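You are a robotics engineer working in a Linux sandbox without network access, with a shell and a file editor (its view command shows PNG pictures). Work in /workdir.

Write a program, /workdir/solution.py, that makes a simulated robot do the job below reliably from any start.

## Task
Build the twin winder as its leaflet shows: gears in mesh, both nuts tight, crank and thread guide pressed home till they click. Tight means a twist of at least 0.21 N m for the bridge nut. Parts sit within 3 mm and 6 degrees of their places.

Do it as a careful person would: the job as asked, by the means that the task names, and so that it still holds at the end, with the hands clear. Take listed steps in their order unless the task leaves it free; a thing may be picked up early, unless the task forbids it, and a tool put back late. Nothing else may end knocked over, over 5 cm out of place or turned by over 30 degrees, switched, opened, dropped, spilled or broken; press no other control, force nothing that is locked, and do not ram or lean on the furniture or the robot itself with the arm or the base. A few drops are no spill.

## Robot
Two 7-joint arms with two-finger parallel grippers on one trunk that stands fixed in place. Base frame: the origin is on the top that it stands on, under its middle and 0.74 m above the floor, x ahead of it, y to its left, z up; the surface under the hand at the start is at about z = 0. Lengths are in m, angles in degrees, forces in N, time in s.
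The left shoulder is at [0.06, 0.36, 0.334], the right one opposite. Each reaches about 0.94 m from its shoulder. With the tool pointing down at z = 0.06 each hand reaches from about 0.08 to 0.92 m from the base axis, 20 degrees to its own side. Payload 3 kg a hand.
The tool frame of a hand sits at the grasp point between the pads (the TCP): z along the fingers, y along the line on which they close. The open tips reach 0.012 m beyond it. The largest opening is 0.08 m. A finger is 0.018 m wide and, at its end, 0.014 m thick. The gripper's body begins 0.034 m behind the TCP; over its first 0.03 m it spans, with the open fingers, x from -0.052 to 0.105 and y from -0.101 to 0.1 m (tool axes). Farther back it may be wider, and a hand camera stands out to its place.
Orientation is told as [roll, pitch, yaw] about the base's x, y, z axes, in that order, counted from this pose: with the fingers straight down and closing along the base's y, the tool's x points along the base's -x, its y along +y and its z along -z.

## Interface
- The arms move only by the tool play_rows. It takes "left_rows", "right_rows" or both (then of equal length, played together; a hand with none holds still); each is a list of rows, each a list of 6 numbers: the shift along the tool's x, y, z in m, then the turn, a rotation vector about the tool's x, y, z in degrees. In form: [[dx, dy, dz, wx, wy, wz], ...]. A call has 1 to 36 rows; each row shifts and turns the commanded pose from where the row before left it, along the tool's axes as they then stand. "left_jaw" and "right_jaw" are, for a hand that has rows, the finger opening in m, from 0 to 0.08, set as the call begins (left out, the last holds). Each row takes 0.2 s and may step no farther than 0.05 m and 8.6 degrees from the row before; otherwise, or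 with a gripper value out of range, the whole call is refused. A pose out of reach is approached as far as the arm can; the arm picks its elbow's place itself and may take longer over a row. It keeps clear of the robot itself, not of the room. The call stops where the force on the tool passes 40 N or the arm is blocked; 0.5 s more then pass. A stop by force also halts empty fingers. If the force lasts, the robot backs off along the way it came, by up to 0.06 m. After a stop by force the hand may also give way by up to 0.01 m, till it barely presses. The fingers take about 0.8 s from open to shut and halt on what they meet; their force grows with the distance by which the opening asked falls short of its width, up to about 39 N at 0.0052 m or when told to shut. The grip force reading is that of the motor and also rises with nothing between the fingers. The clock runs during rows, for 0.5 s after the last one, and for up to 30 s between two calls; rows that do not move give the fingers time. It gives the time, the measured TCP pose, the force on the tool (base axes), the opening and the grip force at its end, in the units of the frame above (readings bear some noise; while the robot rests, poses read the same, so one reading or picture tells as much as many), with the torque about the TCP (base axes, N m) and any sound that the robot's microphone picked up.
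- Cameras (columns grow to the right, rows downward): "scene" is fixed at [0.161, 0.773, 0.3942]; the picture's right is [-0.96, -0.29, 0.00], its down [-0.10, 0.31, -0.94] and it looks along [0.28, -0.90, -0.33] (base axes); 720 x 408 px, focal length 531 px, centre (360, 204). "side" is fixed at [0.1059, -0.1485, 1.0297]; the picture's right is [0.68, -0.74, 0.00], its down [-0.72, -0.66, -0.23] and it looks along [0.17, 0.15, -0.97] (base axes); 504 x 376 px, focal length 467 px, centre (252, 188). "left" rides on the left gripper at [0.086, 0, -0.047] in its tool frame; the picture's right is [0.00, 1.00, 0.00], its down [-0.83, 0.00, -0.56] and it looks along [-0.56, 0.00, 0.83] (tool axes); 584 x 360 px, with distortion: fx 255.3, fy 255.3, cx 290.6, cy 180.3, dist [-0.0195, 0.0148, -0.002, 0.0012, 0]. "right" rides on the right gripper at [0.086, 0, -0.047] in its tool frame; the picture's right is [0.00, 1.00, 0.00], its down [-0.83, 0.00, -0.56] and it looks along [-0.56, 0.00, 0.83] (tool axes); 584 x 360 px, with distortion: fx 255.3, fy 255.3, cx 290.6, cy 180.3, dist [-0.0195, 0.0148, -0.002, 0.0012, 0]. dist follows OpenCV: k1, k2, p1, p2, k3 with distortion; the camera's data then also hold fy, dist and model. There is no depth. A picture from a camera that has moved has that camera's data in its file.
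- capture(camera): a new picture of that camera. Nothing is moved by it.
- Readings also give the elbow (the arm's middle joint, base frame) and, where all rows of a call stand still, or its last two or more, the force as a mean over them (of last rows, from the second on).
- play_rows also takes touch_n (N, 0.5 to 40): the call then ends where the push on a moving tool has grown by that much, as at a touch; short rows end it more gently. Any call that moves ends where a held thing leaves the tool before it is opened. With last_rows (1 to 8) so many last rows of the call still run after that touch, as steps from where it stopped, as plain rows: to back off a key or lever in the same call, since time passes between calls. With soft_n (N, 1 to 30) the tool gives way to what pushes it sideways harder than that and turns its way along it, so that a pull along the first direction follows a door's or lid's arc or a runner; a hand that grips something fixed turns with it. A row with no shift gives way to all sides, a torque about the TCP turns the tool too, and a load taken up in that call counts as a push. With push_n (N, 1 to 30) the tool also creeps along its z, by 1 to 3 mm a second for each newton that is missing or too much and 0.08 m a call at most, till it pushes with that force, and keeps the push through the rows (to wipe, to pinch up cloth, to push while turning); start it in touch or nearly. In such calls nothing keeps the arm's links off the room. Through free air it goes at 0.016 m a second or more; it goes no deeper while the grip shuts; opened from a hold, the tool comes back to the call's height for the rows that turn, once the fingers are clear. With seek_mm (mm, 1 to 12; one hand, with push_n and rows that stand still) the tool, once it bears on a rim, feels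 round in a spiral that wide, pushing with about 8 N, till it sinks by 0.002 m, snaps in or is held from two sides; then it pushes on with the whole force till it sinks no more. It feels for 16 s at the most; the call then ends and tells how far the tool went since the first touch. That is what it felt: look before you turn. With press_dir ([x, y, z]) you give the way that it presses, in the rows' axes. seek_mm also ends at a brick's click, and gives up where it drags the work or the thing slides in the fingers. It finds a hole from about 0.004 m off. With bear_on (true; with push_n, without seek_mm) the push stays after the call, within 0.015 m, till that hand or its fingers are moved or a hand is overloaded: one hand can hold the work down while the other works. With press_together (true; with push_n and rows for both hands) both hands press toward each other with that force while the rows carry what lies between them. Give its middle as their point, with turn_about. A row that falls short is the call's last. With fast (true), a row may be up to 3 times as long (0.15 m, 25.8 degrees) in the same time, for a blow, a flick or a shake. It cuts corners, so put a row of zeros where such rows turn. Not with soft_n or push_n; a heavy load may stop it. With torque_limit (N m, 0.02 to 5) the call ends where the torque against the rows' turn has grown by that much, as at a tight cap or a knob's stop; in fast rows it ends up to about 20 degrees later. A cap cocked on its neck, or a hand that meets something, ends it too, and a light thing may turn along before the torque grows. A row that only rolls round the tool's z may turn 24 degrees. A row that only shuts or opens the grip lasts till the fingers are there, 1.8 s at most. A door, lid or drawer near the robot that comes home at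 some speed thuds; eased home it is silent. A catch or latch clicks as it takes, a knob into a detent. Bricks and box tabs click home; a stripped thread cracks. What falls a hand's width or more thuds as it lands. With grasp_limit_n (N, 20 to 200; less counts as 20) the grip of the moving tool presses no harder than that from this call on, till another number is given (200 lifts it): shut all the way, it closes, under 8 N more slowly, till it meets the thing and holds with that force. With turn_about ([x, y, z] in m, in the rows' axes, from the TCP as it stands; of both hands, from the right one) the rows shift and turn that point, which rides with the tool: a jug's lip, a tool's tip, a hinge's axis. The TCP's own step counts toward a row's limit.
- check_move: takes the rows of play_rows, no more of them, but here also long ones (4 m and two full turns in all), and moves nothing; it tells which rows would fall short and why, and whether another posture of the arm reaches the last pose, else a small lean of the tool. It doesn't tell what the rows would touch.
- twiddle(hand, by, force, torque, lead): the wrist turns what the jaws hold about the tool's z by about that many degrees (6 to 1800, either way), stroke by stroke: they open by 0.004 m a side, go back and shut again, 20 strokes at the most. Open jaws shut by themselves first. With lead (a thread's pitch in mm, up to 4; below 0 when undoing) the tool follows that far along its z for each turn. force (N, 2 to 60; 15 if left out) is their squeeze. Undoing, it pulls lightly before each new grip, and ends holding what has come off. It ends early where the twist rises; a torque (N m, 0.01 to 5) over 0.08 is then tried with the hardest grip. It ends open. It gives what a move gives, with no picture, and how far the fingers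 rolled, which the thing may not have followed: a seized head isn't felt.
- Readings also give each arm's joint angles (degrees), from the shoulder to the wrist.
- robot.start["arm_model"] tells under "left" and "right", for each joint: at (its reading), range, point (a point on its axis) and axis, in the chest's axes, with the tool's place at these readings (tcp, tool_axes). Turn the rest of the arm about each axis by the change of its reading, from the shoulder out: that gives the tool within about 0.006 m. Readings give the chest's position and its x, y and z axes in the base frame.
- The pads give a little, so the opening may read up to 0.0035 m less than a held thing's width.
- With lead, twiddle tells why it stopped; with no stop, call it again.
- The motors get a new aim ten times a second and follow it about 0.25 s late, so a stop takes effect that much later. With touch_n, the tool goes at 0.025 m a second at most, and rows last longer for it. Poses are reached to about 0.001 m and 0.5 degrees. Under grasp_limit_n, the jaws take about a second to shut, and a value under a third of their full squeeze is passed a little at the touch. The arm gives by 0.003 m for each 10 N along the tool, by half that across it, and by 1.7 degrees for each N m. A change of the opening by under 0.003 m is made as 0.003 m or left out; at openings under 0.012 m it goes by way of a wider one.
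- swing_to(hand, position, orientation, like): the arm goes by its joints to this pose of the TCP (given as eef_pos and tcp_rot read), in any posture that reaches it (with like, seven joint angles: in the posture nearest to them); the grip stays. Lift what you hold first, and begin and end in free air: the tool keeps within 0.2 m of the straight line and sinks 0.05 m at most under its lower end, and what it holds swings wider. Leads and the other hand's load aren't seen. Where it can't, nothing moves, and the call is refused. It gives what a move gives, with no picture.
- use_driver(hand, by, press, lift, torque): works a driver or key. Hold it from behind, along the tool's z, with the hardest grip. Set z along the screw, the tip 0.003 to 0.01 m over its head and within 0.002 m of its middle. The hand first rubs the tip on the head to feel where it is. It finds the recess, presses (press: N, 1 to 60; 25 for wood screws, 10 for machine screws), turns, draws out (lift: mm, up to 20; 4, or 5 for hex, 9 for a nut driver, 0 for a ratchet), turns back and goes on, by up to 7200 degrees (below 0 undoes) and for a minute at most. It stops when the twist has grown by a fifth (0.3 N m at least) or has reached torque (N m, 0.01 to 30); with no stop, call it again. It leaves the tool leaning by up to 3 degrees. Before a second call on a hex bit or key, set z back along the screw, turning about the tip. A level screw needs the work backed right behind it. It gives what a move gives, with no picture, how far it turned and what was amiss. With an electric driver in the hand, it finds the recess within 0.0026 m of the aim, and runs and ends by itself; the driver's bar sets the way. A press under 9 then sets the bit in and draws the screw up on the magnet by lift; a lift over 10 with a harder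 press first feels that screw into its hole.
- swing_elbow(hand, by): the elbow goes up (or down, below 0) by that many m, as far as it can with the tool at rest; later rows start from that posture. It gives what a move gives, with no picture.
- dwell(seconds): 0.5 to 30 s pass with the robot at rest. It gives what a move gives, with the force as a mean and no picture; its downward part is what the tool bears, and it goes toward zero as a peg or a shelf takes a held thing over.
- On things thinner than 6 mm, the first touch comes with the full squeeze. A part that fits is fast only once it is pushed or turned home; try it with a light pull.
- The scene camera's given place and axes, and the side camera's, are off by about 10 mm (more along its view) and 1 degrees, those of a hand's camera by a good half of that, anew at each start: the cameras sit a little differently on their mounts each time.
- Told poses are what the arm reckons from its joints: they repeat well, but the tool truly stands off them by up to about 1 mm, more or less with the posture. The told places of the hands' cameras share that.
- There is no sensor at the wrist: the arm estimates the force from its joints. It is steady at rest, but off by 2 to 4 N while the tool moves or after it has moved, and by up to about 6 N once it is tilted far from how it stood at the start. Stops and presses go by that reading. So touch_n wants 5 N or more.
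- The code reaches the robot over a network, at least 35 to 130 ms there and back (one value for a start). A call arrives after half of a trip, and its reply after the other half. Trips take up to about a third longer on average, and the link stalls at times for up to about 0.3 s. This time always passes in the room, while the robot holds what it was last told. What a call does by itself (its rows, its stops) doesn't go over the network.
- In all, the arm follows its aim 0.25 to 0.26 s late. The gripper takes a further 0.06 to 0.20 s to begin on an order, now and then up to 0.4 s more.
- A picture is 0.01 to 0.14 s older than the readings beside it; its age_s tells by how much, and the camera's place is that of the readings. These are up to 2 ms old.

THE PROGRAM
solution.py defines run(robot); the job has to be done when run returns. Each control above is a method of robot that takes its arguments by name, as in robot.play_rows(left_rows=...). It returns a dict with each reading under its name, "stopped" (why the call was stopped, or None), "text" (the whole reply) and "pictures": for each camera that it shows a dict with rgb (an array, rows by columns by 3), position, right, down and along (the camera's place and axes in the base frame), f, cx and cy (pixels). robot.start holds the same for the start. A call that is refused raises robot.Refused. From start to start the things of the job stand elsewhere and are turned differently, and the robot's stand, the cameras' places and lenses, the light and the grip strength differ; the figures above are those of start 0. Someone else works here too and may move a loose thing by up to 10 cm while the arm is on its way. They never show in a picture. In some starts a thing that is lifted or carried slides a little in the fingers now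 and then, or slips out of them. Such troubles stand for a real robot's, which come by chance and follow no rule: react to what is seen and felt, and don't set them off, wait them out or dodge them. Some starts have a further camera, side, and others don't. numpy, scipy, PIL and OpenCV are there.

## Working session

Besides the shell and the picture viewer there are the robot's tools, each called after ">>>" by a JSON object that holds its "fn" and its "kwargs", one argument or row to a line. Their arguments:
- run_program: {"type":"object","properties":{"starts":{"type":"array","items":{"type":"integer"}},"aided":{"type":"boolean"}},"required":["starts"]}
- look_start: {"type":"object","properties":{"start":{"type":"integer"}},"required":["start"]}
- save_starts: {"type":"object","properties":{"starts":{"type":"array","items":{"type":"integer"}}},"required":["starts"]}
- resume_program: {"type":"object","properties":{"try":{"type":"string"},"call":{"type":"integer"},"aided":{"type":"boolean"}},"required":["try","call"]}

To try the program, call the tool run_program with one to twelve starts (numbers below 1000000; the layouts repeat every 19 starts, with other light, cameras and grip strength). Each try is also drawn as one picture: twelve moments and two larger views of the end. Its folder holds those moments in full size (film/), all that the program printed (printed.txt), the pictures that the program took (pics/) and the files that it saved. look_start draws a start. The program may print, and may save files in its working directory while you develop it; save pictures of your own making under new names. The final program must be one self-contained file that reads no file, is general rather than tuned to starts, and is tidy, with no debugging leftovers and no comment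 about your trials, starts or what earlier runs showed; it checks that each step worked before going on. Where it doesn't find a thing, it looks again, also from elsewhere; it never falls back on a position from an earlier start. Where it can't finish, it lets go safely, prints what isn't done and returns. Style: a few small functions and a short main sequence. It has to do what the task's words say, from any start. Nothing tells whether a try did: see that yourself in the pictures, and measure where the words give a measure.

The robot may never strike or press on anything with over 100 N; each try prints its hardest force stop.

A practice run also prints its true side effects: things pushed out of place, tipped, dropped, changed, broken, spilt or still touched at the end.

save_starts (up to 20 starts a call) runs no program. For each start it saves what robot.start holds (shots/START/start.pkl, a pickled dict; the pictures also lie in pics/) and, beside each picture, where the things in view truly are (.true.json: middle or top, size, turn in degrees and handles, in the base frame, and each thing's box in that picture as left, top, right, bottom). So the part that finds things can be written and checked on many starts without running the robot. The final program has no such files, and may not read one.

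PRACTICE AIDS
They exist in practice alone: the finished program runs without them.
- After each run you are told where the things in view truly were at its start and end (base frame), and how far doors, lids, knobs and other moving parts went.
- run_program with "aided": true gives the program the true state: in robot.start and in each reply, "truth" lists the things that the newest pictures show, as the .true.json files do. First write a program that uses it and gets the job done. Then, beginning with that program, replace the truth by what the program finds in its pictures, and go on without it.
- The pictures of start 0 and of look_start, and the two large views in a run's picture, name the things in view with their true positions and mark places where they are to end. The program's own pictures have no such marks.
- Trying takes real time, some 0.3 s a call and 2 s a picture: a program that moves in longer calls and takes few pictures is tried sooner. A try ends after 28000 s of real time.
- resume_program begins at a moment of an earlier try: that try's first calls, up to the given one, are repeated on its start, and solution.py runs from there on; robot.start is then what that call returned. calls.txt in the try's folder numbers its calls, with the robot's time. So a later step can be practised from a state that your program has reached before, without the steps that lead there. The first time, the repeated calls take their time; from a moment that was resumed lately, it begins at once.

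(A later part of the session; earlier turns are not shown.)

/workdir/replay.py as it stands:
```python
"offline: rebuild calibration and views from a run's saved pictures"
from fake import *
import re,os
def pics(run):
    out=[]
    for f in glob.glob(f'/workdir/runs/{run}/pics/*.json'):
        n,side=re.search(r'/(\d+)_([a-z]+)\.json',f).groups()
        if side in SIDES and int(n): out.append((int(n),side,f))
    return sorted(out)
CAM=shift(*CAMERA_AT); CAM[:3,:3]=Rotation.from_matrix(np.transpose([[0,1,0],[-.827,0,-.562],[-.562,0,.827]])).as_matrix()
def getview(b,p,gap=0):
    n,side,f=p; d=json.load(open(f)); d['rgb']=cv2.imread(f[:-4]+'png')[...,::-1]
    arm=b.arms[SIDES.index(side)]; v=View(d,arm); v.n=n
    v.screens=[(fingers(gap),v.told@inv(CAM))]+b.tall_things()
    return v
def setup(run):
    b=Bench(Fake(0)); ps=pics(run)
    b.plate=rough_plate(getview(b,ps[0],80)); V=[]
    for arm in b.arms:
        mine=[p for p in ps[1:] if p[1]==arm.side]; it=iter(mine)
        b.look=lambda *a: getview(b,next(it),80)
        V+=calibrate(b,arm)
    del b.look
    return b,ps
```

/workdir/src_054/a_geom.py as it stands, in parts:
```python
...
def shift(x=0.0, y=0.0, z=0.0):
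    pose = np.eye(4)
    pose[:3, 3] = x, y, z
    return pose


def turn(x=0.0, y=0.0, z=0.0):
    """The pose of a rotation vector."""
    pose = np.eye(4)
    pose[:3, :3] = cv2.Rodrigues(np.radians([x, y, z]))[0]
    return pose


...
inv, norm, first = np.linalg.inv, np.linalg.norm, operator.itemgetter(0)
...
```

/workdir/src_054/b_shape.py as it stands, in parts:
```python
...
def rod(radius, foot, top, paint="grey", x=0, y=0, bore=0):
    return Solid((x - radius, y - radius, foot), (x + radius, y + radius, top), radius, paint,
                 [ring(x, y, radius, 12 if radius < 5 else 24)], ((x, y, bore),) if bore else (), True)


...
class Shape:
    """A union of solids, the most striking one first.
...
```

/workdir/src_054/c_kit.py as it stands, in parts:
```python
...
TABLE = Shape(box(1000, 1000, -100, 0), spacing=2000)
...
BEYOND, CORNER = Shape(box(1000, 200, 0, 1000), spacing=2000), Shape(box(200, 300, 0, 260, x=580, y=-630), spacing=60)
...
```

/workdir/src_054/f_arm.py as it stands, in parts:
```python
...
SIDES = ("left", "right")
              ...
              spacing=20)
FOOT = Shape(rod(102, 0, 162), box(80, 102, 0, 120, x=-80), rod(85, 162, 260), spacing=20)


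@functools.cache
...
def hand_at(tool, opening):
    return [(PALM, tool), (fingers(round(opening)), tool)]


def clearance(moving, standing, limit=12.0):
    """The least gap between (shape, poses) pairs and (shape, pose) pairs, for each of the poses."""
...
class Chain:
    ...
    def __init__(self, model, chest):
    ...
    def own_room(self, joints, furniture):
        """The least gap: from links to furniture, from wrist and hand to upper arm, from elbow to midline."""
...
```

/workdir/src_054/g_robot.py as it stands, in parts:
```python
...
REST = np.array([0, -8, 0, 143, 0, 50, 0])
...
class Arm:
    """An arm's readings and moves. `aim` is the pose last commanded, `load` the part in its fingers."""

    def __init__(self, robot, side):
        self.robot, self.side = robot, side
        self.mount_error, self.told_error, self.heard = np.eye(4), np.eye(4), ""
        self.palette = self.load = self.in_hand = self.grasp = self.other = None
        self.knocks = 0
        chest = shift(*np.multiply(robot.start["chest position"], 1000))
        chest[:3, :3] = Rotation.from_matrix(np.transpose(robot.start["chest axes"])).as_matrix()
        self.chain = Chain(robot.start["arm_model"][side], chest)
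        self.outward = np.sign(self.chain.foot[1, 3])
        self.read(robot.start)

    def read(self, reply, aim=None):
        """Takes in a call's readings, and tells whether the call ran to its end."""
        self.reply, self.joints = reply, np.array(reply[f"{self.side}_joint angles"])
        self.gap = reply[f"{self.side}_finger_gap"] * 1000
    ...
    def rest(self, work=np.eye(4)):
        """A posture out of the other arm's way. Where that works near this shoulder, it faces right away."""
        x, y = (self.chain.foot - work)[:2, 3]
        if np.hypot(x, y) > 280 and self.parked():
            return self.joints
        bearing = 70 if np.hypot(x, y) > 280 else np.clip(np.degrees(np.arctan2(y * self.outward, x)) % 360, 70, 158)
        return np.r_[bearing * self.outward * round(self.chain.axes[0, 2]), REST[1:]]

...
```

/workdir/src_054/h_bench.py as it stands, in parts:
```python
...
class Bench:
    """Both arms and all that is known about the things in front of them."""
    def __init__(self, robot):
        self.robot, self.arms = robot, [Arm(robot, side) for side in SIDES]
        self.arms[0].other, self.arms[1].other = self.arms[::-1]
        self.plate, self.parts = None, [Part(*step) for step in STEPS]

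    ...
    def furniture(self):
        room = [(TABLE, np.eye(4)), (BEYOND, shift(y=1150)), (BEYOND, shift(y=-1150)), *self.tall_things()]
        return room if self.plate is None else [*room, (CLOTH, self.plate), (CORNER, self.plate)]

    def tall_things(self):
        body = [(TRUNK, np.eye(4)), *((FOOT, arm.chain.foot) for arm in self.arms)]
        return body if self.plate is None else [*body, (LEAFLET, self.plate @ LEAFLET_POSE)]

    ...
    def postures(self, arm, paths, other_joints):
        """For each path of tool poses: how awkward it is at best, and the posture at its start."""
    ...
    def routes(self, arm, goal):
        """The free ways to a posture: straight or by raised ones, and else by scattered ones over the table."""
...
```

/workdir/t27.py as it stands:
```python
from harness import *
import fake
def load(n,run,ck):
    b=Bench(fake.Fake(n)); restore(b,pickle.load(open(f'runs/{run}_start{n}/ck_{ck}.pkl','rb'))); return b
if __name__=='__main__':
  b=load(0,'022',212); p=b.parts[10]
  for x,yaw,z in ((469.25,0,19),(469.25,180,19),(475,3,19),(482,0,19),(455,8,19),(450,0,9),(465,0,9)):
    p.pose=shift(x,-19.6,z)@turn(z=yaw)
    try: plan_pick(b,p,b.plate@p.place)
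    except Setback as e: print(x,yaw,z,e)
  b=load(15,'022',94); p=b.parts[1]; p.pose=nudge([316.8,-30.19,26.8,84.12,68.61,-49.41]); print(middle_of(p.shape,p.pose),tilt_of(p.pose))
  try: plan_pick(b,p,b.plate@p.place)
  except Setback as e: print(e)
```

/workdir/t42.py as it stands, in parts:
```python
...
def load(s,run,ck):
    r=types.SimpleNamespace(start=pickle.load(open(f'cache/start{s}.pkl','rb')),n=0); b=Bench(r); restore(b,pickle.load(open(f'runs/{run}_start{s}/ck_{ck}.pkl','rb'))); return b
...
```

```bash
cd /workdir && grep -n "\.rest(\|REST\|furniture()" src/*; sed -n 150,253p src/j_plan.py; sed -n 40,135p src/k_hold.py; ls *.py | tr '\n' ' '; nproc
```

```text
src/d_see.py:153:                                             self.CELLS[:2], flags=cv2.WARP_INVERSE_MAP | cv2.INTER_NEAREST)
src/g_robot.py:4:REST = np.array([0, -8, 0, 143, 0, 50, 0])
src/g_robot.py:54:        return self.tool[1, 3] * self.outward > 480 and abs(self.joints - REST)[1:].max() < 10
src/g_robot.py:62:        return np.r_[bearing * self.outward * round(self.chain.axes[0, 2]), REST[1:]]
src/h_bench.py:40:        return np.minimum(arm.chain.own_room(joints, self.furniture()),
src/h_bench.py:61:        standing = [*self.furniture(), (TABLE, shift(z=80)), *self.things(arm.load), *arm.other.hand()]
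src/h_bench.py:107:        if next(self.routes(arm, arm.rest(work)), None) is None:
src/h_bench.py:108:            self.travel(arm.other, arm.other.rest())
src/h_bench.py:109:        self.travel(arm, arm.rest(work))
src/h_bench.py:125:        standing = [*self.furniture(), (TABLE, shift(z=PARTS_TOP)), *arm.other.hand()]
src/j_plan.py:64:                             bench.things(*but) + bench.furniture(), 6.0).reshape(2, -1)
src/j_plan.py:71:    costs, joints = bench.postures(arm, paths, arm.other.rest(tools[0]))
src/j_plan.py:186:    standing = [*bench.furniture(), (TABLE, shift(z=PARTS_TOP))]
src/j_plan.py:191:    (mine, joints), (theirs, other_joints) = (bench.postures(hand, path, hand.other.rest())

    def rough_cost(self, grasp):
        """The giving hand has to leave the top free."""
        top = inv(grasp.tool) @ self.grips[0]
        return 2 + 20 * max(0, top[2, 2] - 0.2) + 0.3 * max(0, 22 - norm(top[:3, 3]))

    def cost(self, arm, grasp):
        key = arm, grasp.alike(self.part)
            self.known[key] = min([cost for cost, _ in self.choices(arm, grasp, 2)], default=np.inf)

    def choices(self, arm, grasp, count):
        """The best grasps for the other hand, after their costs."""
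        path = np.vstack([self.grips @ shift(z=-back) for back in (0, 25)])
        giver = hand_at(grasp.tool, grasp.width + 7) + hand_at(grasp.tool @ shift(z=-20), grasp.width + 7)
        room = clearance(hand_at(path, self.takes[0].opening), giver, 9.0).reshape(2, -1).min(0)
        room = np.minimum(room, clearance(hand_at(self.grips, self.takes[0].width)[1:], giver, 9.0))
        costs = np.where(room > 3, self.costs + (9 - room) ** 2 / 20, np.inf)
        return [(costs[i] + self.landing.cost(arm.other, self.takes[i]), self.takes[i])
                for i in np.argsort(costs)[:count] if costs[i] < np.inf]

    def plan(self, arm, grasp):
        """The cost of the best meeting, the other hand's grasp, and both arms' postures before it closes in."""
        meetings = [(cost + effort, take, *postures) for cost, take in self.choices(arm, grasp, 8)
                    for effort, *postures in [plan_meeting(self.landing.bench, arm, grasp.tool, take.tool)]]
        return min(meetings, key=first, default=(np.inf, None, None, None))


def plan_meeting(bench, arm, giving, taking):
    """How awkward it is for the hands to meet over the plate, each from its own side, and the arms' postures."""
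    across = unit(taking[:3, 2] - giving[:3, 2]) * arm.outward
    between = shift(*giving[:3, 3])
    between[:3, :3] = Rotation.align_vectors([across], [[0, 1, 0]])[0].as_matrix()
    poses = np.array([shift(bench.plate[0, 3], 0, 215) @ turn(z=yaw) @ turn(y=roll) @ inv(between)
                      for yaw in (0, -25, 25) for roll in range(0, 360, 20)])
    standing = [*bench.furniture(), (TABLE, shift(z=PARTS_TOP))]
    poses = poses[clearance(hand_at(poses @ giving, 60) + hand_at(poses @ taking, 60), standing, 20.0) >= 20]
    if not len(poses):
        return np.inf, None, None
    paths = poses[:, None] @ taking @ [shift(z=-2 * STANDOFF), np.eye(4)]
    (mine, joints), (theirs, other_joints) = (bench.postures(hand, path, hand.other.rest())
                                              for hand, path in ((arm, poses[:, None] @ giving), (arm.other, paths)))
    closest, _ = arm.other.chain.solve(paths[:, 1], other_joints, 6)
    costs = np.where(arm.chain.shared_room(joints, arm.other.chain, closest) > 3, mine + theirs, np.inf)
    return costs.min(), joints[costs.argmin()], other_joints[costs.argmin()]


def seat_landings(bench, part, seat):
    """The part on its seat, in all the ways that look the same."""
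    ends = [np.eye(4)] + part.shape.reversible * [shift(*part.shape.middle) @ FLIP @ shift(*-part.shape.middle)]
    return [Landing(bench, part, spun(seat, part.shape.period or 15) @ end, on_seat=True) for end in ends]


def mat_landings(bench, part, pose):
    """The part, resting as in this pose, on the roomiest spot of the mat on either side of the plate."""
    resting = shift(*-middle_of(part.shape, pose)[:2], MAT_TOP - apply(pose, part.shape.rims[:, :3])[:, 2].min()) @ pose
    for side in (1, -1):
        spots = apply(bench.plate, np.mgrid[-110:100:15, :320:15, 22:23].reshape(3, -1).T * [1, side, 1])
        room = np.min([shape.distance(apply(inv(at), spots)) for shape, at in bench.things(part)[1:]], 0)
        spot = spots[np.argmax(np.minimum(room, 70) - abs(spots[:, 1]) / 50 - abs(spots[:, 0] - 330) / 8)]
        poses = spun(shift(*spot[:2])) @ resting
        yield Landing(bench, part, poses, 8.0 * (norm((poses - pose)[:, :3, 2:] * [100, 1], axis=(1, 2)) < 70))


def repetition(part, arm, grasp):
    """The cost of taking hold much as in a try that came to nothing."""
    ways = [inv(tool) @ part.pose @ grasp.tool for hand, tool in part.tried if hand is arm]
    return sum(max(0, 4 - norm(rotvec(way)) / 15) for way in ways if norm(way[:3, 3]) < 20)


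def best_pick(bench, part, goals, count, offsets=FIRM):
    """The cost, arm, grasp and first posture of the best way to bring the part to one of the goals, and that goal."""
    options = sorted(((grasp.cost + goal.rough_cost(grasp), grasp, goal)
                      for grasp in grasps_of(bench, part, count, offsets) for goal in goals), key=first)
    best, efforts = (45,), {}
    while options and options[0][0] + 1 < best[0]:
        batch, options = options[:40], options[40:]
        if new := [grasp for _, grasp, _ in batch if grasp not in efforts]:
            tools = part.pose @ np.array([grasp.tool for grasp in new])
            efforts.update(zip(new, zip(*(zip(*strain(bench, arm, tools, STANDOFF)) for arm in bench.arms))))
        plans = [(cost + effort + 0.5 * arm.parked() + repetition(part, arm, grasp), arm, grasp, joints, goal)
                 for cost, grasp, goal in batch for arm, (effort, joints) in zip(bench.arms, efforts[grasp])]
        for cost, arm, grasp, joints, goal in sorted(plans, key=first):
            if cost + 0.3 < best[0] and len(goal.known) < count / 10:
                best = min(best, (cost + goal.cost(arm, grasp), arm, grasp, joints, goal), key=first)
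    return best


def plan_pick(bench, part, seat):
    """The next move: of the part to its seat or to a handier place, or else of a neighbour out of its way."""
    landings = seat_landings(bench, part, seat)
    goals = [*landings, *map(Handover, landings), *mat_landings(bench, part, part.pose)]
    cost, *plan = best_pick(bench, part, goals, 400)
    if cost > 8:
        cost, *plan = best_pick(bench, part, goals, 1500)
    loose = [(norm((other.pose - part.pose)[:3, 3]), other)
             for other in bench.parts if not other.fitted and other.pose is not None]
    for distance, other in sorted(loose, key=first):
        if not plan and distance < 100:
            goals = [*mat_landings(bench, other, other.pose)]
            part, (cost, *plan) = other, best_pick(bench, other, goals, *((1000, FIRM) if distance else (10000, SCANT)))
    best=(cost,*plan); plan and log("plan", part.kind, part.pose[:3,3].round(), int(tilt_of(part.pose)), 'air' if isinstance(best[4], Handover) else 'seat' if best[4].on_seat else 'mat', 0, round(best[0], 1), best[1].side, 'slant', int(180-tilt_of(part.pose@best[2].tool)), int(180-tilt_of(getattr(best[4],'landing',best[4]).poses[0]@best[2].tool)), 'at', best[2].tool[:3,3].round(), int(best[2].opening), best[3].astype(int))
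    return (part, *plan) if plan else None
        raise Setback(f"the fingers did not get round the {part.kind}")
    arm.move(arm.aim, jaw=0, wait=2)
    if not -4.5 < arm.gap - grasp.width < 4.5:
        arm.move(arm.aim, jaw=grasp.opening, wait=2)
        part.lose(tool)
        raise Setback(f"the fingers did not close on the {part.kind}")
    arm.load, arm.grasp, arm.in_hand = part, grasp, inv(arm.tool) @ part.pose


def withdraw(arm):
    back = arm.tool @ shift(z=-55)
    arm.move(back, hovering(back), step=20)


def release(arm):
    arm.load = None
    arm.move(arm.aim, jaw=arm.grasp.width + 7)
    withdraw(arm)


def sight_load(arm, view, felt=False):
    """Learns how the part sits in the fingers. One view tells its height poorly, so a height that was felt stays."""
    def slid(x, _=None):
        return arm.tool @ nudge(x) @ arm.in_hand

    def sunk(depth):
        start = np.r_[-depth * arm.tool[2, :3], 0, 0, 0]
        x = start + fit(shape, [view], lambda x, _: slid(start + x), [3, 3, 3, 1, 3, 3], [6, 4, 3, 2, 2])
        return likeness(shape, slid(x), [view]) - 0.05 * bool(depth), x

    shape = arm.load.shape
    keep(arm, view)
    if arm.load.kind == "guide":  # It swings easily between the pads, and its bare tip hardly shows.
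        found = fit(shape, [view], slid, [3, 3, 0.2, 0.5, 8, 3], [4, 3, 2, 2, 2, 2])
    else:
        _, found = max(map(sunk, (0, -3, 3) if felt else (0, 3, 6)), key=first)
        log("  free", found)
        if felt or found[2] < 1:
            found = fit(shape, [view], slid, [3, 3, 0.1, 0.5, 2, 3], [3, 2, 2], start=found)
    arm.in_hand = nudge(found) @ arm.in_hand
    log("  hand", found, round(likeness(shape, arm.tool @ arm.in_hand, [view]), 2))


def hand_over(bench, giver, handover):
    part, taker = giver.load, giver.other
    sight_load(giver, bench.view(giver))
    cost, grasp, giving, taking = handover.plan(giver, Grasp(inv(giver.in_hand), giver.grasp.width))
    if cost == np.inf:
        raise Setback(f"the {part.kind} cannot be handed over")
    bench.travel(giver, giving)
    check_hold(giver)
    part.pose = giver.tool @ giver.in_hand
    bench.travel(taker, taking)
    take(bench, taker, part, grasp, [bench.view(giver)])
    release(giver)
    bench.park(giver)
    part.pose = None


def carry(bench, arm, landing):
    """Takes the load to above the landing, and tells the pose that it is to have there."""
    cost, pose, joints = landing.plan(arm, arm.grasp)
    if cost == np.inf:
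        raise Setback(f"there is no room to set the {arm.load.kind} down")
    bench.send(arm, joints, pose)
    return pose


def set_down(bench, arm, landing):
    part = arm.load
    tool = carry(bench, arm, landing) @ inv(arm.in_hand)
    arm.move(shift(z=45) @ tool)
    arm.move(shift(z=-5) @ tool, step=3, touch_n=5)
    if (arm.tool - tool)[2, 3] > 25:
        raise Setback(f"the {part.kind} did not get down to the mat")
    part.lose(arm.tool)
    release(arm)
    recognise(bench, look_round(bench, part.last_seen[:3, 3]))


def come_over(bench, tools, opening):
    """Brings a hand to a little above the handiest of these poses. Tells the arm and that pose."""
    cramped = tightness(bench, shift(z=4) @ tools, opening + 3)
    cost, arm, tool, joints = min(((cost + effort + 2 * arm.parked(), arm, tool, joints) for arm in bench.arms
                                   for cost, tool, effort, joints in zip(cramped, tools, *strain(bench, arm, tools))),
                                  key=first)
    if cost == np.inf:
        raise Setback("neither hand gets over the place")
    bench.send(arm, joints, tool)
    arm.move(shift(z=14) @ tool, jaw=opening)
    return arm, tool


def shove(bench, part):
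    """Slides a part that no hand gets round a little way, to where there is more room."""
    middle, points = middle_of(part.shape, part.pose), apply(part.pose, part.shape.rims[:, :3])
camgap.py data.py dev0.py dv.py e60.py e61.py e62.py e63.py e64.py e65.py e66.py ed.py fake.py harness.py k_seat_old.py meas.py nutlib.py replay.py s_dev.py s_test1.py s_test2.py s_test3.py smoke.py sol_037.py sol_051.py sol_054.py solution.py t1.py t10.py t11.py t12.py t13.py t14.py t15.py t16.py t17.py t18.py t19.py t2.py t20.py t21.py t22.py t23.py t24.py t25.py t26.py t27.py t28.py t29.py t2b.py t3.py t30.py t31.py t32.py t33.py t34.py t35.py t36.py t37.py t38.py t39.py t4.py t40.py t41.py t42.py t43.py t44.py t45.py t46.py t47.py t48.py t49.py t5.py t50.py t51.py t52.py t53.py t54.py t55.py t56.py t57.py t58.py t59.py t6.py t60.py t61.py t62.py t63.py t64.py t65.py t66.py t7.py t8.py t9.py xl.py 2
```

>>> {"fn": "save_starts", "kwargs": {
  "starts": [20,21,22,23,24,26,27,28,29,30,31,32,33,34,35,36,37,39,40,41]
}}

```text
shots/20: start.pkl, pics/000_scene.true.json, pics/000_right.true.json, pics/000_left.true.json, pics/000_side.true.json
shots/21: start.pkl, pics/000_scene.true.json, pics/000_right.true.json, pics/000_left.true.json, pics/000_side.true.json
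shots/22: start.pkl, pics/000_scene.true.json, pics/000_right.true.json, pics/000_left.true.json, pics/000_side.true.json
shots/23: start.pkl, pics/000_scene.true.json, pics/000_right.true.json, pics/000_left.true.json, pics/000_side.true.json
shots/24: start.pkl, pics/000_scene.true.json, pics/000_right.true.json, pics/000_left.true.json, pics/000_side.true.json
shots/26: start.pkl, pics/000_scene.true.json, pics/000_right.true.json, pics/000_left.true.json, pics/000_side.true.json
shots/27: start.pkl, pics/000_scene.true.json, pics/000_right.true.json, pics/000_left.true.json, pics/000_side.true.json
shots/28: start.pkl, pics/000_scene.true.json, pics/000_right.true.json, pics/000_left.true.json, pics/000_side.true.json
shots/29: start.pkl, pics/000_scene.true.json, pics/000_right.true.json, pics/000_left.true.json, pics/000_side.true.json
shots/30: start.pkl, pics/000_scene.true.json, pics/000_right.true.json, pics/000_left.true.json, pics/000_side.true.json
shots/31: start.pkl, pics/000_scene.true.json, pics/000_right.true.json, pics/000_left.true.json, pics/000_side.true.json
shots/32: start.pkl, pics/000_scene.true.json, pics/000_right.true.json, pics/000_left.true.json, pics/000_side.true.json
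shots/33: start.pkl, pics/000_scene.true.json, pics/000_right.true.json, pics/000_left.true.json, pics/000_side.true.json
shots/34: start.pkl, pics/000_scene.true.json, pics/000_right.true.json, pics/000_left.true.json, pics/000_side.true.json
shots/35: start.pkl, pics/000_scene.true.json, pics/000_right.true.json, pics/000_left.true.json, pics/000_side.true.json
shots/36: start.pkl, pics/000_scene.true.json, pics/000_right.true.json, pics/000_left.true.json, pics/000_side.true.json
shots/37: start.pkl, pics/000_scene.true.json, pics/000_right.true.json, pics/000_left.true.json, pics/000_side.true.json
shots/39: start.pkl, pics/000_scene.true.json, pics/000_right.true.json, pics/000_left.true.json, pics/000_side.true.json
shots/40: start.pkl, pics/000_scene.true.json, pics/000_right.true.json, pics/000_left.true.json, pics/000_side.true.json
shots/41: start.pkl, pics/000_scene.true.json, pics/000_right.true.json, pics/000_left.true.json, pics/000_side.true.json
```

>>> {"fn": "save_starts", "kwargs": {
  "starts": [42,43,44,45,46,47,49,50,51,52,53,54,55,56,57,58,59,60,61,62]
}}

```text
shots/42: start.pkl, pics/000_scene.true.json, pics/000_right.true.json, pics/000_left.true.json, pics/000_side.true.json
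shots/43: start.pkl, pics/000_scene.true.json, pics/000_right.true.json, pics/000_left.true.json, pics/000_side.true.json
shots/44: start.pkl, pics/000_scene.true.json, pics/000_right.true.json, pics/000_left.true.json, pics/000_side.true.json
shots/45: start.pkl, pics/000_scene.true.json, pics/000_right.true.json, pics/000_left.true.json, pics/000_side.true.json
shots/46: start.pkl, pics/000_scene.true.json, pics/000_right.true.json, pics/000_left.true.json, pics/000_side.true.json
shots/47: start.pkl, pics/000_scene.true.json, pics/000_right.true.json, pics/000_left.true.json, pics/000_side.true.json
shots/49: start.pkl, pics/000_scene.true.json, pics/000_right.true.json, pics/000_left.true.json, pics/000_side.true.json
shots/50: start.pkl, pics/000_scene.true.json, pics/000_right.true.json, pics/000_left.true.json, pics/000_side.true.json
shots/51: start.pkl, pics/000_scene.true.json, pics/000_right.true.json, pics/000_left.true.json, pics/000_side.true.json
shots/52: start.pkl, pics/000_scene.true.json, pics/000_right.true.json, pics/000_left.true.json, pics/000_side.true.json
shots/53: start.pkl, pics/000_scene.true.json, pics/000_right.true.json, pics/000_left.true.json, pics/000_side.true.json
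shots/54: start.pkl, pics/000_scene.true.json, pics/000_right.true.json, pics/000_left.true.json, pics/000_side.true.json
shots/55: start.pkl, pics/000_scene.true.json, pics/000_right.true.json, pics/000_left.true.json, pics/000_side.true.json
shots/56: start.pkl, pics/000_scene.true.json, pics/000_right.true.json, pics/000_left.true.json, pics/000_side.true.json
shots/57: start.pkl, pics/000_scene.true.json, pics/000_right.true.json, pics/000_left.true.json, pics/000_side.true.json
shots/58: start.pkl, pics/000_scene.true.json, pics/000_right.true.json, pics/000_left.true.json, pics/000_side.true.json
shots/59: start.pkl, pics/000_scene.true.json, pics/000_right.true.json, pics/000_left.true.json, pics/000_side.true.json
shots/60: start.pkl, pics/000_scene.true.json, pics/000_right.true.json, pics/000_left.true.json, pics/000_side.true.json
shots/61: start.pkl, pics/000_scene.true.json, pics/000_right.true.json, pics/000_left.true.json, pics/000_side.true.json
shots/62: start.pkl, pics/000_scene.true.json, pics/000_right.true.json, pics/000_left.true.json, pics/000_side.true.json
```

>>> {"fn": "save_starts", "kwargs": {
  "starts": [63,64,65,66,67,68,69,70,71,72,73,74,75,76,77,78,79,80,81,82]
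}}

```text
shots/63: start.pkl, pics/000_scene.true.json, pics/000_right.true.json, pics/000_left.true.json, pics/000_side.true.json
shots/64: start.pkl, pics/000_scene.true.json, pics/000_right.true.json, pics/000_left.true.json, pics/000_side.true.json
shots/65: start.pkl, pics/000_scene.true.json, pics/000_right.true.json, pics/000_left.true.json, pics/000_side.true.json
shots/66: start.pkl, pics/000_scene.true.json, pics/000_right.true.json, pics/000_left.true.json, pics/000_side.true.json
shots/67: start.pkl, pics/000_scene.true.json, pics/000_right.true.json, pics/000_left.true.json, pics/000_side.true.json
shots/68: start.pkl, pics/000_scene.true.json, pics/000_right.true.json, pics/000_left.true.json, pics/000_side.true.json
shots/69: start.pkl, pics/000_scene.true.json, pics/000_right.true.json, pics/000_left.true.json, pics/000_side.true.json
shots/70: start.pkl, pics/000_scene.true.json, pics/000_right.true.json, pics/000_left.true.json, pics/000_side.true.json
shots/71: start.pkl, pics/000_scene.true.json, pics/000_right.true.json, pics/000_left.true.json, pics/000_side.true.json
shots/72: start.pkl, pics/000_scene.true.json, pics/000_right.true.json, pics/000_left.true.json, pics/000_side.true.json
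shots/73: start.pkl, pics/000_scene.true.json, pics/000_right.true.json, pics/000_left.true.json, pics/000_side.true.json
shots/74: start.pkl, pics/000_scene.true.json, pics/000_right.true.json, pics/000_left.true.json, pics/000_side.true.json
shots/75: start.pkl, pics/000_scene.true.json, pics/000_right.true.json, pics/000_left.true.json, pics/000_side.true.json
shots/76: start.pkl, pics/000_scene.true.json, pics/000_right.true.json, pics/000_left.true.json, pics/000_side.true.json
shots/77: start.pkl, pics/000_scene.true.json, pics/000_right.true.json, pics/000_left.true.json, pics/000_side.true.json
shots/78: start.pkl, pics/000_scene.true.json, pics/000_right.true.json, pics/000_left.true.json, pics/000_side.true.json
shots/79: start.pkl, pics/000_scene.true.json, pics/000_right.true.json, pics/000_left.true.json, pics/000_side.true.json
shots/80: start.pkl, pics/000_scene.true.json, pics/000_right.true.json, pics/000_left.true.json, pics/000_side.true.json
shots/81: start.pkl, pics/000_scene.true.json, pics/000_right.true.json, pics/000_left.true.json, pics/000_side.true.json
shots/82: start.pkl, pics/000_scene.true.json, pics/000_right.true.json, pics/000_left.true.json, pics/000_side.true.json
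```

>>> {"fn": "save_starts", "kwargs": {
  "starts": [83,84,85,86,87,88,89,90,91,92,93,94,95,96,97,98,99,100,101,102]
}}

```text
shots/83: start.pkl, pics/000_scene.true.json, pics/000_right.true.json, pics/000_left.true.json, pics/000_side.true.json
shots/84: start.pkl, pics/000_scene.true.json, pics/000_right.true.json, pics/000_left.true.json, pics/000_side.true.json
shots/85: start.pkl, pics/000_scene.true.json, pics/000_right.true.json, pics/000_left.true.json, pics/000_side.true.json
shots/86: start.pkl, pics/000_scene.true.json, pics/000_right.true.json, pics/000_left.true.json, pics/000_side.true.json
shots/87: start.pkl, pics/000_scene.true.json, pics/000_right.true.json, pics/000_left.true.json, pics/000_side.true.json
shots/88: start.pkl, pics/000_scene.true.json, pics/000_right.true.json, pics/000_left.true.json, pics/000_side.true.json
shots/89: start.pkl, pics/000_scene.true.json, pics/000_right.true.json, pics/000_left.true.json, pics/000_side.true.json
shots/90: start.pkl, pics/000_scene.true.json, pics/000_right.true.json, pics/000_left.true.json, pics/000_side.true.json
shots/91: start.pkl, pics/000_scene.true.json, pics/000_right.true.json, pics/000_left.true.json, pics/000_side.true.json
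shots/92: start.pkl, pics/000_scene.true.json, pics/000_right.true.json, pics/000_left.true.json, pics/000_side.true.json
shots/93: start.pkl, pics/000_scene.true.json, pics/000_right.true.json, pics/000_left.true.json, pics/000_side.true.json
shots/94: start.pkl, pics/000_scene.true.json, pics/000_right.true.json, pics/000_left.true.json, pics/000_side.true.json
shots/95: start.pkl, pics/000_scene.true.json, pics/000_right.true.json, pics/000_left.true.json, pics/000_side.true.json
shots/96: start.pkl, pics/000_scene.true.json, pics/000_right.true.json, pics/000_left.true.json, pics/000_side.true.json
shots/97: start.pkl, pics/000_scene.true.json, pics/000_right.true.json, pics/000_left.true.json, pics/000_side.true.json
shots/98: start.pkl, pics/000_scene.true.json, pics/000_right.true.json, pics/000_left.true.json, pics/000_side.true.json
shots/99: start.pkl, pics/000_scene.true.json, pics/000_right.true.json, pics/000_left.true.json, pics/000_side.true.json
shots/100: start.pkl, pics/000_scene.true.json, pics/000_right.true.json, pics/000_left.true.json, pics/000_side.true.json
shots/101: start.pkl, pics/000_scene.true.json, pics/000_right.true.json, pics/000_left.true.json, pics/000_side.true.json
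shots/102: start.pkl, pics/000_scene.true.json, pics/000_right.true.json, pics/000_left.true.json, pics/000_side.true.json
```

>>> {"fn": "save_starts", "kwargs": {
  "starts": [103,104,105,106,107,108,109,110,111,112,113,114,115,116,117,118,119,120,124,127]
}}

```text
shots/103: start.pkl, pics/000_scene.true.json, pics/000_right.true.json, pics/000_left.true.json, pics/000_side.true.json
shots/104: start.pkl, pics/000_scene.true.json, pics/000_right.true.json, pics/000_left.true.json, pics/000_side.true.json
shots/105: start.pkl, pics/000_scene.true.json, pics/000_right.true.json, pics/000_left.true.json, pics/000_side.true.json
shots/106: start.pkl, pics/000_scene.true.json, pics/000_right.true.json, pics/000_left.true.json, pics/000_side.true.json
shots/107: start.pkl, pics/000_scene.true.json, pics/000_right.true.json, pics/000_left.true.json, pics/000_side.true.json
shots/108: start.pkl, pics/000_scene.true.json, pics/000_right.true.json, pics/000_left.true.json, pics/000_side.true.json
shots/109: start.pkl, pics/000_scene.true.json, pics/000_right.true.json, pics/000_left.true.json, pics/000_side.true.json
shots/110: start.pkl, pics/000_scene.true.json, pics/000_right.true.json, pics/000_left.true.json, pics/000_side.true.json
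shots/111: start.pkl, pics/000_scene.true.json, pics/000_right.true.json, pics/000_left.true.json, pics/000_side.true.json
shots/112: start.pkl, pics/000_scene.true.json, pics/000_right.true.json, pics/000_left.true.json, pics/000_side.true.json
shots/113: start.pkl, pics/000_scene.true.json, pics/000_right.true.json, pics/000_left.true.json, pics/000_side.true.json
shots/114: start.pkl, pics/000_scene.true.json, pics/000_right.true.json, pics/000_left.true.json, pics/000_side.true.json
shots/115: start.pkl, pics/000_scene.true.json, pics/000_right.true.json, pics/000_left.true.json, pics/000_side.true.json
shots/116: start.pkl, pics/000_scene.true.json, pics/000_right.true.json, pics/000_left.true.json, pics/000_side.true.json
shots/117: start.pkl, pics/000_scene.true.json, pics/000_right.true.json, pics/000_left.true.json, pics/000_side.true.json
shots/118: start.pkl, pics/000_scene.true.json, pics/000_right.true.json, pics/000_left.true.json, pics/000_side.true.json
shots/119: start.pkl, pics/000_scene.true.json, pics/000_right.true.json, pics/000_left.true.json, pics/000_side.true.json
shots/120: start.pkl, pics/000_scene.true.json, pics/000_right.true.json, pics/000_left.true.json, pics/000_side.true.json
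shots/124: start.pkl, pics/000_scene.true.json, pics/000_right.true.json, pics/000_left.true.json, pics/000_side.true.json
shots/127: start.pkl, pics/000_scene.true.json, pics/000_right.true.json, pics/000_left.true.json, pics/000_side.true.json
```

```bash
cd /workdir && cat > cams.py <<'E'
import pickle, glob, numpy as np
np.set_printoptions(precision=0,suppress=True,linewidth=220)
rows=[]
for f in glob.glob('shots/*/start.pkl'):
    st=pickle.load(open(f,'rb'))
    for n,p in st['pictures'].items():
        if n in('left','right'): continue
        c=np.array(p['position'])*1000
        dx,dy=c[0]-60,abs(c[1])-360
        rows.append((np.linalg.norm([dx,dy,c[2]-334]),int(f.split('/')[1]),n,c,np.hypot(dx,dy),np.degrees(np.arctan2(dy,dx))))
rows.sort(key=lambda r:r[0])
pickle.dump(rows,open('cams.pkl','wb'))
print(len(rows))
for r in rows[:70]: print(int(r[0]),r[1],r[2],r[3],'radius',int(r[4]),'bearing',int(r[5]))
print([ (r[1],r[2],r[3]) for r in rows[70:] if abs(r[3][1])<500 and r[3][2]<950])
E
python3 cams.py; cat fake.py; cat smoke.py; cat t66.py
```

```text
262
351 94 scene [116. 707. 342.] radius 351 bearing 80
399 113 scene [115. 546. 684.] radius 193 bearing 73
424 53 scene [126. 776. 390.] radius 420 bearing 81
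429 0 scene [161. 773. 394.] radius 425 bearing 76
431 23 scene [120. 787. 361.] radius 430 bearing 82
434 133 scene [112. 774. 453.] radius 417 bearing 82
438 72 scene [120. 794. 345.] radius 438 bearing 82
451 88 scene [158. 751. 538.] radius 403 bearing 75
454 81 scene [388. 664. 414.] radius 447 bearing 42
463 80 scene [191. 789. 453.] radius 448 bearing 73
465 42 scene [240. 788. 369.] radius 464 bearing 67
466 52 scene [116. 798. 485.] radius 441 bearing 82
469 49 scene [263. 754. 488.] radius 443 bearing 62
470 71 scene [117. 817. 430.] radius 460 bearing 82
472 22 scene [286. 729. 524.] radius 432 bearing 58
474 110 side [102. 585. 750.] radius 228 bearing 79
476 130 scene [216. 809. 365.] radius 474 bearing 70
479 58 scene [255. 758. 519.] radius 442 bearing 63
481 91 scene [260. 791. 412.] radius 475 bearing 65
486 62 scene [427. 646. 476.] radius 465 bearing 37
487 65 scene [185. 827. 397.] radius 483 bearing 75
491 35 scene [317. 752. 480.] radius 468 bearing 56
495 67 scene [191. 798. 525.] radius 457 bearing 73
508 18 scene [435. 670. 483.] radius 486 bearing 39
510 30 scene [351. 757. 466.] radius 492 bearing 53
518 24 side [381. 540. 700.] radius 367 bearing 29
518 41 scene [354. 753. 503.] radius 490 bearing 53
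520 29 scene [260. 835. 406.] radius 515 bearing 67
527 93 scene [301. 795. 510.] radius 497 bearing 61
532 84 scene [253. 853. 387.] radius 529 bearing 68
532 6 scene [326. 811. 433.] radius 523 bearing 59
533 114 scene [354. 805. 317.] radius 533 bearing 56
534 45 scene [112. 892. 340.] radius 534 bearing 84
542 103 side [  46. -887.  460.] radius 527 bearing 91
545 83 scene [310. 820. 489.] radius 523 bearing 61
545 10 scene [ 152. -894.  398.] radius 542 bearing 80
553 61 scene [  77. -911.  387.] radius 550 bearing 88
555 59 scene [  92. -912.  384.] radius 553 bearing 86
556 96 scene [416. 770. 457.] radius 542 bearing 49
556 20 scene [414. 773. 450.] radius 544 bearing 49
556 73 scene [429. 776. 364.] radius 556 bearing 48
559 43 scene [544. 629. 417.] radius 553 bearing 29
560 63 scene [393. 810. 367.] radius 559 bearing 53
561 39 scene [414. 761. 503.] radius 535 bearing 48
561 87 scene [462. 752. 357.] radius 560 bearing 44
561 109 side [ -13. -763.  719.] radius 409 bearing 100
565 36 scene [362. 808. 501.] radius 539 bearing 56
565 2 scene [320. 862. 353.] radius 565 bearing 62
567 57 scene [ 100. -925.  366.] radius 566 bearing 85
568 66 scene [359. 844. 322.] radius 568 bearing 58
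569 33 scene [414. 806. 364.] radius 568 bearing 51
574 99 side [  18. -931.  376.] radius 572 bearing 94
575 107 scene [  54. -936.  351.] radius 575 bearing 90
578 5 scene [569. 612. 444.] radius 567 bearing 26
579 85 side [  48. -725.  784.] radius 364 bearing 91
580 90 side [  -0. -766.  744.] radius 410 bearing 98
580 54 scene [525. 686. 457.] radius 567 bearing 35
582 44 scene [416. 805. 453.] radius 569 bearing 51
583 68 scene [513. 728. 331.] radius 583 bearing 39
585 85 scene [395. 806. 512.] radius 558 bearing 53
587 20 side [  36. -785.  739.] radius 425 bearing 93
591 75 scene [587. 611. 431.] radius 583 bearing 25
593 135 scene [ 292. -906.  361.] radius 593 bearing 67
596 16 scene [518. 742. 319.] radius 596 bearing 39
597 119 scene [596. 601. 439.] radius 588 bearing 24
601 21 scene [ 253. -929.  357.] radius 600 bearing 71
602 14 scene [486. 741. 523.] radius 571 bearing 41
607 103 scene [450. 808. 458.] radius 594 bearing 48
616 82 scene [518. 755. 451.] radius 605 bearing 40
622 64 scene [457. 838. 367.] radius 621 bearing 50
[(106, 'side', array([-103.,  314.,  939.])), (108, 'scene', array([-95., -11., 876.])), (24, 'scene', array([-92., -12., 879.])), (27, 'scene', array([-95.,   4., 876.])), (115, 'scene', array([-96.,   2., 875.])), (111, 'scene', array([-95.,  -1., 875.])), (129, 'scene', array([-92.,  -1., 878.])), (56, 'scene', array([812., 461., 438.]))]
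"offline stand-in for the robot: kinematics only"
from dv import *
class Fake:
    class Refused(Exception): pass
    def __init__(s,n=0):
        s.start=pickle.load(open(f'/workdir/shots/{n}/start.pkl','rb')); s.r=dict(s.start); s.verbose=True
        s.C={h:Arm(s,h).chain for h in SIDES}
    def set(s,h,q):
        T=s.C[h].tools(np.array([q]))[0]; s.r=dict(s.r); s.r[h+'_joint angles']=list(q); s.r[h+'_eef_pos']=T[:3,3]/1000
        s.r[h+'_tcp_rot']=Rotation.from_matrix((T@FLIP)[:3,:3]).as_euler('xyz',degrees=True); return s.r
    def swing_to(s,hand,position,orientation,like):
        if s.verbose: print('swing',hand,(np.array(position)*1000).astype(int),np.array(orientation).astype(int),np.array(like).astype(int))
        return s.set(hand,like)
    def capture(s,camera): return s.start
"kinematic dry run: catches crashes and planning dead ends"
from t27 import *
import dv,sys,traceback
class F(fake.Fake):
    n=0
    def play_rows(s,touch_n=None,push_n=None,press_dir=None,**k):
        h='left' if 'left_rows' in k else 'right'; arm=[a for a in s.b.arms if a.side==h][0]
        q=np.array([s.r[h+'_joint angles']],float); T=s.C[h].tools(q)[0]; stop=None
        for r in k[h+'_rows']:
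            assert norm(r[:3])<=.05 and norm(r[3:])<=8.6
            T=T@nudge([*np.multiply(r[:3],1000),*r[3:]]); q,ok=s.C[h].solve(T[None],q,4)
        if touch_n and touch_n!=9: T=shift(z=4 if touch_n==6 else 5 if touch_n==5 else 18)@T; q,ok=s.C[h].solve(T[None],q,5); stop='touch'
        r=s.set(h,q[0]); r['stopped']=stop; r['heard']='snap'; r[h+'_wrist_torque']=[0,0,0]
        if h+'_jaw' in k:
            r[h+'_finger_gap']=k[h+'_jaw']
            f=sys._getframe(2)
            if f.f_code.co_name=='take' and not k[h+'_jaw']: r[h+'_finger_gap']=f.f_locals['grasp'].width/1000
        return r
    def swing_to(s,**k): r=super().swing_to(**k); r['stopped']=None; s.n+=1; return r
    def twiddle(s,**k): return {**s.r,'stopped':'torque asked'}
def quiet(f):
    def g(*a):
        with contextlib.redirect_stdout(None): return f(*a)
    return g
dv.fit=lambda shape,views,model,spread,reaches,screens=(),start=0.:(model(np.zeros(len(spread)),views[0]),np.zeros(len(spread)))[1]
dv.likeness=lambda *a:.8
dv.best_shift=lambda shape,pose,*a:pose
dv.shot=dv.keep=dv.checkpoint=lambda *a:None
dv.log=lambda *a:print(*a) if a[0] in('NOWAY',) or a[0]=='plan' and (a[4]!='seat' or a[6]>9) else None
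_sd=dv.set_down
def sd(b,arm,l):
    p=arm.load; pose=l.plan(arm,arm.grasp)[1]; _sd(b,arm,l); p.pose=pose
dv.set_down=sd; dv.recognise=lambda *a:None
def go(n):
    b=Bench(F(n%19)); b.robot.b=b; b.robot.verbose=False; restore(b,pickle.load(open(f'cache/survey{n}.pkl','rb')),False)
    for a in b.arms: a.told_error=np.eye(4); a.read(a.reply)
    for a in b.arms: b.park(a)
    print('##',n)
    for p in b.parts:
        if p.pose is None: print('missing',p.kind); p.pose=b.plate@p.place; p.fitted=True; continue
        try: install(b,p)
        except Setback as e: print('STOP',e); break
    recover(b); print(b.robot.n,'swings')
    return b
if __name__=='__main__':
  for n in sys.argv[1:]: go(int(n))
from replay import *
for run in sys.argv[1:]:
    b,ps=setup(run); plate=b.plate; print(run,P(plate))
    ns=[p[0] for p in ps]; i=40; done=0
    while i<len(ps)-6 and done<7:
        if ns[i+5]-ns[i]<=13:
            b.plate=plate; t=time.time(); print(ns[i],end=''); follow_mat(b,[getview(b,p,20) for p in ps[i:i+6]]); i+=6; done+=1
        else: i+=1
```

```bash
cd /workdir && python3 - <<'E'
def sub(f,a,b):
    s=open(f).read(); assert s.count(a)==1,(f,a); open(f,'w').write(s.replace(a,b))
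sub('src/f_arm.py','''rod(85, 162, 260), spacing=20)
''','''rod(85, 162, 260), spacing=20)
FIXED_CAMERA = Shape(rod(30, -25, 25), spacing=14)
''')
sub('src/g_robot.py','def __init__(self, robot, side):','def __init__(self, robot, side, cameras):')
sub('src/g_robot.py','''        self.outward = np.sign(self.chain.foot[1, 3])
''','''        self.outward = np.sign(self.chain.foot[1, 3])
        rests = np.array([[bearing * self.outward * round(self.chain.axes[0, 2]), *REST[1:]]
                          for bearing in range(30, 160, 4)])
        hand_room = clearance(hand_at(self.chain.tools(rests), 80), cameras)
        self.rests = rests[np.minimum(self.chain.own_room(rests, cameras), hand_room) > 10]
''')
sub('src/g_robot.py','''        return np.r_[bearing * self.outward * round(self.chain.axes[0, 2]), REST[1:]]
''','''        return min(self.rests, key=lambda joints: abs(abs(joints[0]) - bearing))
''')
sub('src/h_bench.py','''        self.robot, self.arms = robot, [Arm(robot, side) for side in SIDES]
''','''        self.cameras = [(FIXED_CAMERA, shift(*np.multiply(picture["position"], 1000)))
                        for name, picture in robot.start["pictures"].items() if name not in SIDES]
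        self.robot, self.arms = robot, [Arm(robot, side, self.cameras) for side in SIDES]
''')
sub('src/h_bench.py','''        room = [(TABLE, np.eye(4)), (BEYOND, shift(y=1150)), (BEYOND, shift(y=-1150)), *self.tall_things()]
''','''        room = [(TABLE, np.eye(4)), *((BEYOND, shift(y=y)) for y in (1150, -1150)), *self.cameras, *self.tall_things()]
''')
sub('fake.py','Arm(s,h).chain','Arm(s,h,[]).chain')
E
cat dv.py | head -30; cat t27.py | head -30; ls cache | head -60 | tr '\n' ' '; ./mk /workdir/sol_new.py
cat > t67.py <<'E'
"routes to and from the parking postures, for the nearest fixed cameras"
import pickle, sys, time, copy, numpy as np
import sol_new as S
np.set_printoptions(precision=0,suppress=True,linewidth=220)
rows=pickle.load(open('cams.pkl','rb'))
class R: pass
def put(a,q): a.joints=np.array(q,float); a.tool=a.chain.tools(a.joints[None])[0]
for row in rows[:int(sys.argv[1])]+rows[-1:]:
    r=R(); r.start=pickle.load(open(f'shots/{row[1]}/start.pkl','rb'))
    b=S.Bench(r); b.plate=S.shift(340,-20); a=b.arms[0 if row[3][1]>0 else 1]
    put(a.other,a.other.rest()); q0=a.joints.copy(); rest=a.rest(); away=a.rest(S.shift(250,330*a.outward))
    tools=np.array([S.shift(x,y*a.outward,130)@S.turn(z=z)@S.FLIP for x,y,z in((320,0,0),(320,0,90),(300,330,-60),(420,250,60))])
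    c,J=b.postures(a,tools[:,None],a.other.joints); W=[q0,*J[np.isfinite(c)]]
    out=[]; t=time.time()
    for s,g in [(w,rest) for w in W]+[(rest,w) for w in W]+[(w,away) for w in W]+[(away,w) for w in W]+[(rest,away)]:
        put(a,s); ro=next(b.routes(a,g),None); out.append('X' if ro is None else str(len(ro)))
    print(row[1],row[3],'rest',rest[0],'away',away[0],len(a.rests),''.join(out),round(time.time()-t,1),flush=True)
E
timeout 550 python3 t67.py 50
```

```text
import glob,pickle,time,json,sys
exec(''.join(open(f).read() for f in sorted(glob.glob('/workdir/src/*.py'))))
from dev0 import loadpics,sheet,rect,proj
np.set_printoptions(precision=2,suppress=True,linewidth=170)
def overlay(view,items,centre=None,half=45,k=5,screens=()):
    if centre is None: x0=y0=0; im=view.rgb
    else:
        c=view.project(np.array([centre],float))[0]; x0,y0=int(c[0])-half,int(c[1])-half
        im=cv2.warpAffine(view.rgb,np.float32([[1,0,-x0],[0,1,-y0]]),(2*half,2*half))
    im=cv2.resize(im,None,fx=k,fy=k,interpolation=cv2.INTER_CUBIC)
    for shape,pose in items:
        for u,v in outline_in(view,shape,pose,screens)[1]:
            cv2.circle(im,(int(round((u-x0+.5)*k-.5)),int(round((v-y0+.5)*k-.5))),1 if k>1 else 0,(0,255,255),-1)
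    return im
def edgescore(shape,views,pose):
    s=[]
    for v in views:
        _,px,n,_=outline_in(v,shape,pose)
        if len(px):
            g=norm(sample(v.log,(px+.6*n)[None])-sample(v.log,(px-.6*n)[None]),axis=-1)[0]; s.append(np.sqrt(g))
    return np.concatenate(s).mean()
_logf=None
def log(*a):
    global _logf
    import os
    if '/runs/' in os.getcwd():
        if _logf is None or _logf.name!=os.getcwd()+'/log.txt': _logf=open(os.getcwd()+'/log.txt','a')
        print(*a,file=_logf,flush=True)
    else: print(*a)
def P(T): return np.r_[T[:3,3],rotvec(T)].round(2)
from harness import *
import fake
def load(n,run,ck):
    b=Bench(fake.Fake(n)); restore(b,pickle.load(open(f'runs/{run}_start{n}/ck_{ck}.pkl','rb'))); return b
if __name__=='__main__':
  b=load(0,'022',212); p=b.parts[10]
  for x,yaw,z in ((469.25,0,19),(469.25,180,19),(475,3,19),(482,0,19),(455,8,19),(450,0,9),(465,0,9)):
    p.pose=shift(x,-19.6,z)@turn(z=yaw)
    try: plan_pick(b,p,b.plate@p.place)
    except Setback as e: print(x,yaw,z,e)
  b=load(15,'022',94); p=b.parts[1]; p.pose=nudge([316.8,-30.19,26.8,84.12,68.61,-49.41]); print(middle_of(p.shape,p.pose),tilt_of(p.pose))
  try: plan_pick(b,p,b.plate@p.place)
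  except Setback as e: print(e)
case108.pkl noroute.pkl start0.pkl start1.pkl start100.pkl start101.pkl start102.pkl start103.pkl start105.pkl start108.pkl start11.pkl start115.pkl start116.pkl start117.pkl start118.pkl start119.pkl start120.pkl start124.pkl start127.pkl start146.pkl start15.pkl start16.pkl start17.pkl start18.pkl start19.pkl start2.pkl start24.pkl start26.pkl start27.pkl start28.pkl start29.pkl start3.pkl start30.pkl start31.pkl start32.pkl start33.pkl start34.pkl start35.pkl start36.pkl start37.pkl start39.pkl start4.pkl start40.pkl start41.pkl start42.pkl start43.pkl start44.pkl start45.pkl start46.pkl start47.pkl start49.pkl start5.pkl start52.pkl start53.pkl start54.pkl start55.pkl start6.pkl start62.pkl start63.pkl start64.pkl 1735 lines; over 120 columns: 0
94 [116. 707. 342.] rest -70.0 away -158.0 29 22212221344334432 0.6
113 [115. 546. 684.] rest -42.0 away -158.0 18 12211221455445544 1.9
53 [126. 776. 390.] rest -58.0 away -158.0 23 12211221445444543 0.7
0 [161. 773. 394.] rest -54.0 away -158.0 25 22212221444444443 0.7
23 [120. 787. 361.] rest -62.0 away -158.0 24 12211221444444443 0.6
133 [112. 774. 453.] rest -58.0 away -158.0 25 12211221445444543 0.7
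72 [120. 794. 345.] rest -62.0 away -158.0 24 22212221444444443 0.6
88 [158. 751. 538.] rest -66.0 away -158.0 28 12211221432243224 0.3
81 [388. 664. 414.] rest -70.0 away -158.0 26 33323332444344431 1.1
80 [191. 789. 453.] rest -86.0 away -158.0 25 33432333445444541 8.8
42 [240. 788. 369.] rest -86.0 away -158.0 24 33333333444444441 1.1
52 [116. 798. 485.] rest -62.0 away -158.0 25 12211221442444243 0.5
49 [263. 754. 488.] rest -78.0 away -158.0 25 33333332442444241 8.2
71 [117. 817. 430.] rest -66.0 away -158.0 26 12211221445444544 0.7
22 [286. 729. 524.] rest -70.0 away -158.0 27 23333332432243221 9.5
110 [102. 585. 750.] rest -70.0 away -158.0 33 22212221232223221 0.2
130 [216. 809. 365.] rest -50.0 away -158.0 24 12211221444444443 0.6
58 [255. 758. 519.] rest -78.0 away -158.0 27 33323332432243221 8.5
91 [260. 791. 412.] rest -78.0 away -158.0 27 33332332444444441 8.9
62 [427. 646. 476.] rest -70.0 away -158.0 28 34433443442344231 1.7
65 [185. 827. 397.] rest -62.0 away -158.0 28 12211221444444444 0.8
35 [317. 752. 480.] rest -70.0 away -158.0 27 33333332442444241 7.8
67 [191. 798. 525.] rest -62.0 away -158.0 28 12211221432243224 0.3
18 [435. 670. 483.] rest -70.0 away -158.0 27 34423442442244221 1.3
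30 [351. 757. 466.] rest -70.0 away -158.0 28 34433443442344231 1.2
24 [381. 540. 700.] rest -70.0 away -158.0 33 22212221432243221 0.2
41 [354. 753. 503.] rest -70.0 away -158.0 28 34433443442244221 1.8
29 [260. 835. 406.] rest -78.0 away -158.0 28 23432343244224421 0.8
93 [301. 795. 510.] rest -74.0 away -158.0 28 33323332332233221 3.1
84 [253. 853. 387.] rest -78.0 away -158.0 28 33433343244224421 0.8
6 [326. 811. 433.] rest -70.0 away -158.0 29 33423342244224421 0.7
114 [354. 805. 317.] rest -70.0 away -158.0 28 32423242444244421 0.6
45 [112. 892. 340.] rest -70.0 away -158.0 28 12211221344234422 0.4
103 [  46. -887.  460.] rest -70.0 away -158.0 29 12211221254225422 0.5
83 [310. 820. 489.] rest -70.0 away -158.0 29 23422342242224221 0.6
10 [ 152. -894.  398.] rest -70.0 away -158.0 29 22212221333233322 0.3
61 [  77. -911.  387.] rest -70.0 away -158.0 29 12211221244224422 0.3
59 [  92. -912.  384.] rest -70.0 away -158.0 30 12211221343234322 0.3
96 [416. 770. 457.] rest -70.0 away -158.0 31 22312231332233221 0.3
20 [414. 773. 450.] rest -70.0 away -158.0 31 22312231332233221 0.3
73 [429. 776. 364.] rest -70.0 away -158.0 30 32313231442244221 0.3
43 [544. 629. 417.] rest -70.0 away -158.0 32 22312231432243221 0.4
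63 [393. 810. 367.] rest -70.0 away -158.0 32 32313231332233221 0.3
39 [414. 761. 503.] rest -70.0 away -158.0 30 22312231432243221 0.4
87 [462. 752. 357.] rest -70.0 away -158.0 33 22312231432243221 0.3
109 [ -13. -763.  719.] rest -70.0 away -158.0 33 12211221233223321 0.2
36 [362. 808. 501.] rest -70.0 away -158.0 31 12311231232223221 0.2
2 [320. 862. 353.] rest -70.0 away -158.0 33 12311231332233221 0.3
57 [ 100. -925.  366.] rest -70.0 away -158.0 33 12211221233223321 0.2
66 [359. 844. 322.] rest -70.0 away -158.0 33 22312231332233221 0.3
8 [ -446. -1742.  1387.] rest -70.0 away -158.0 33 22212221233223321 0.2
```

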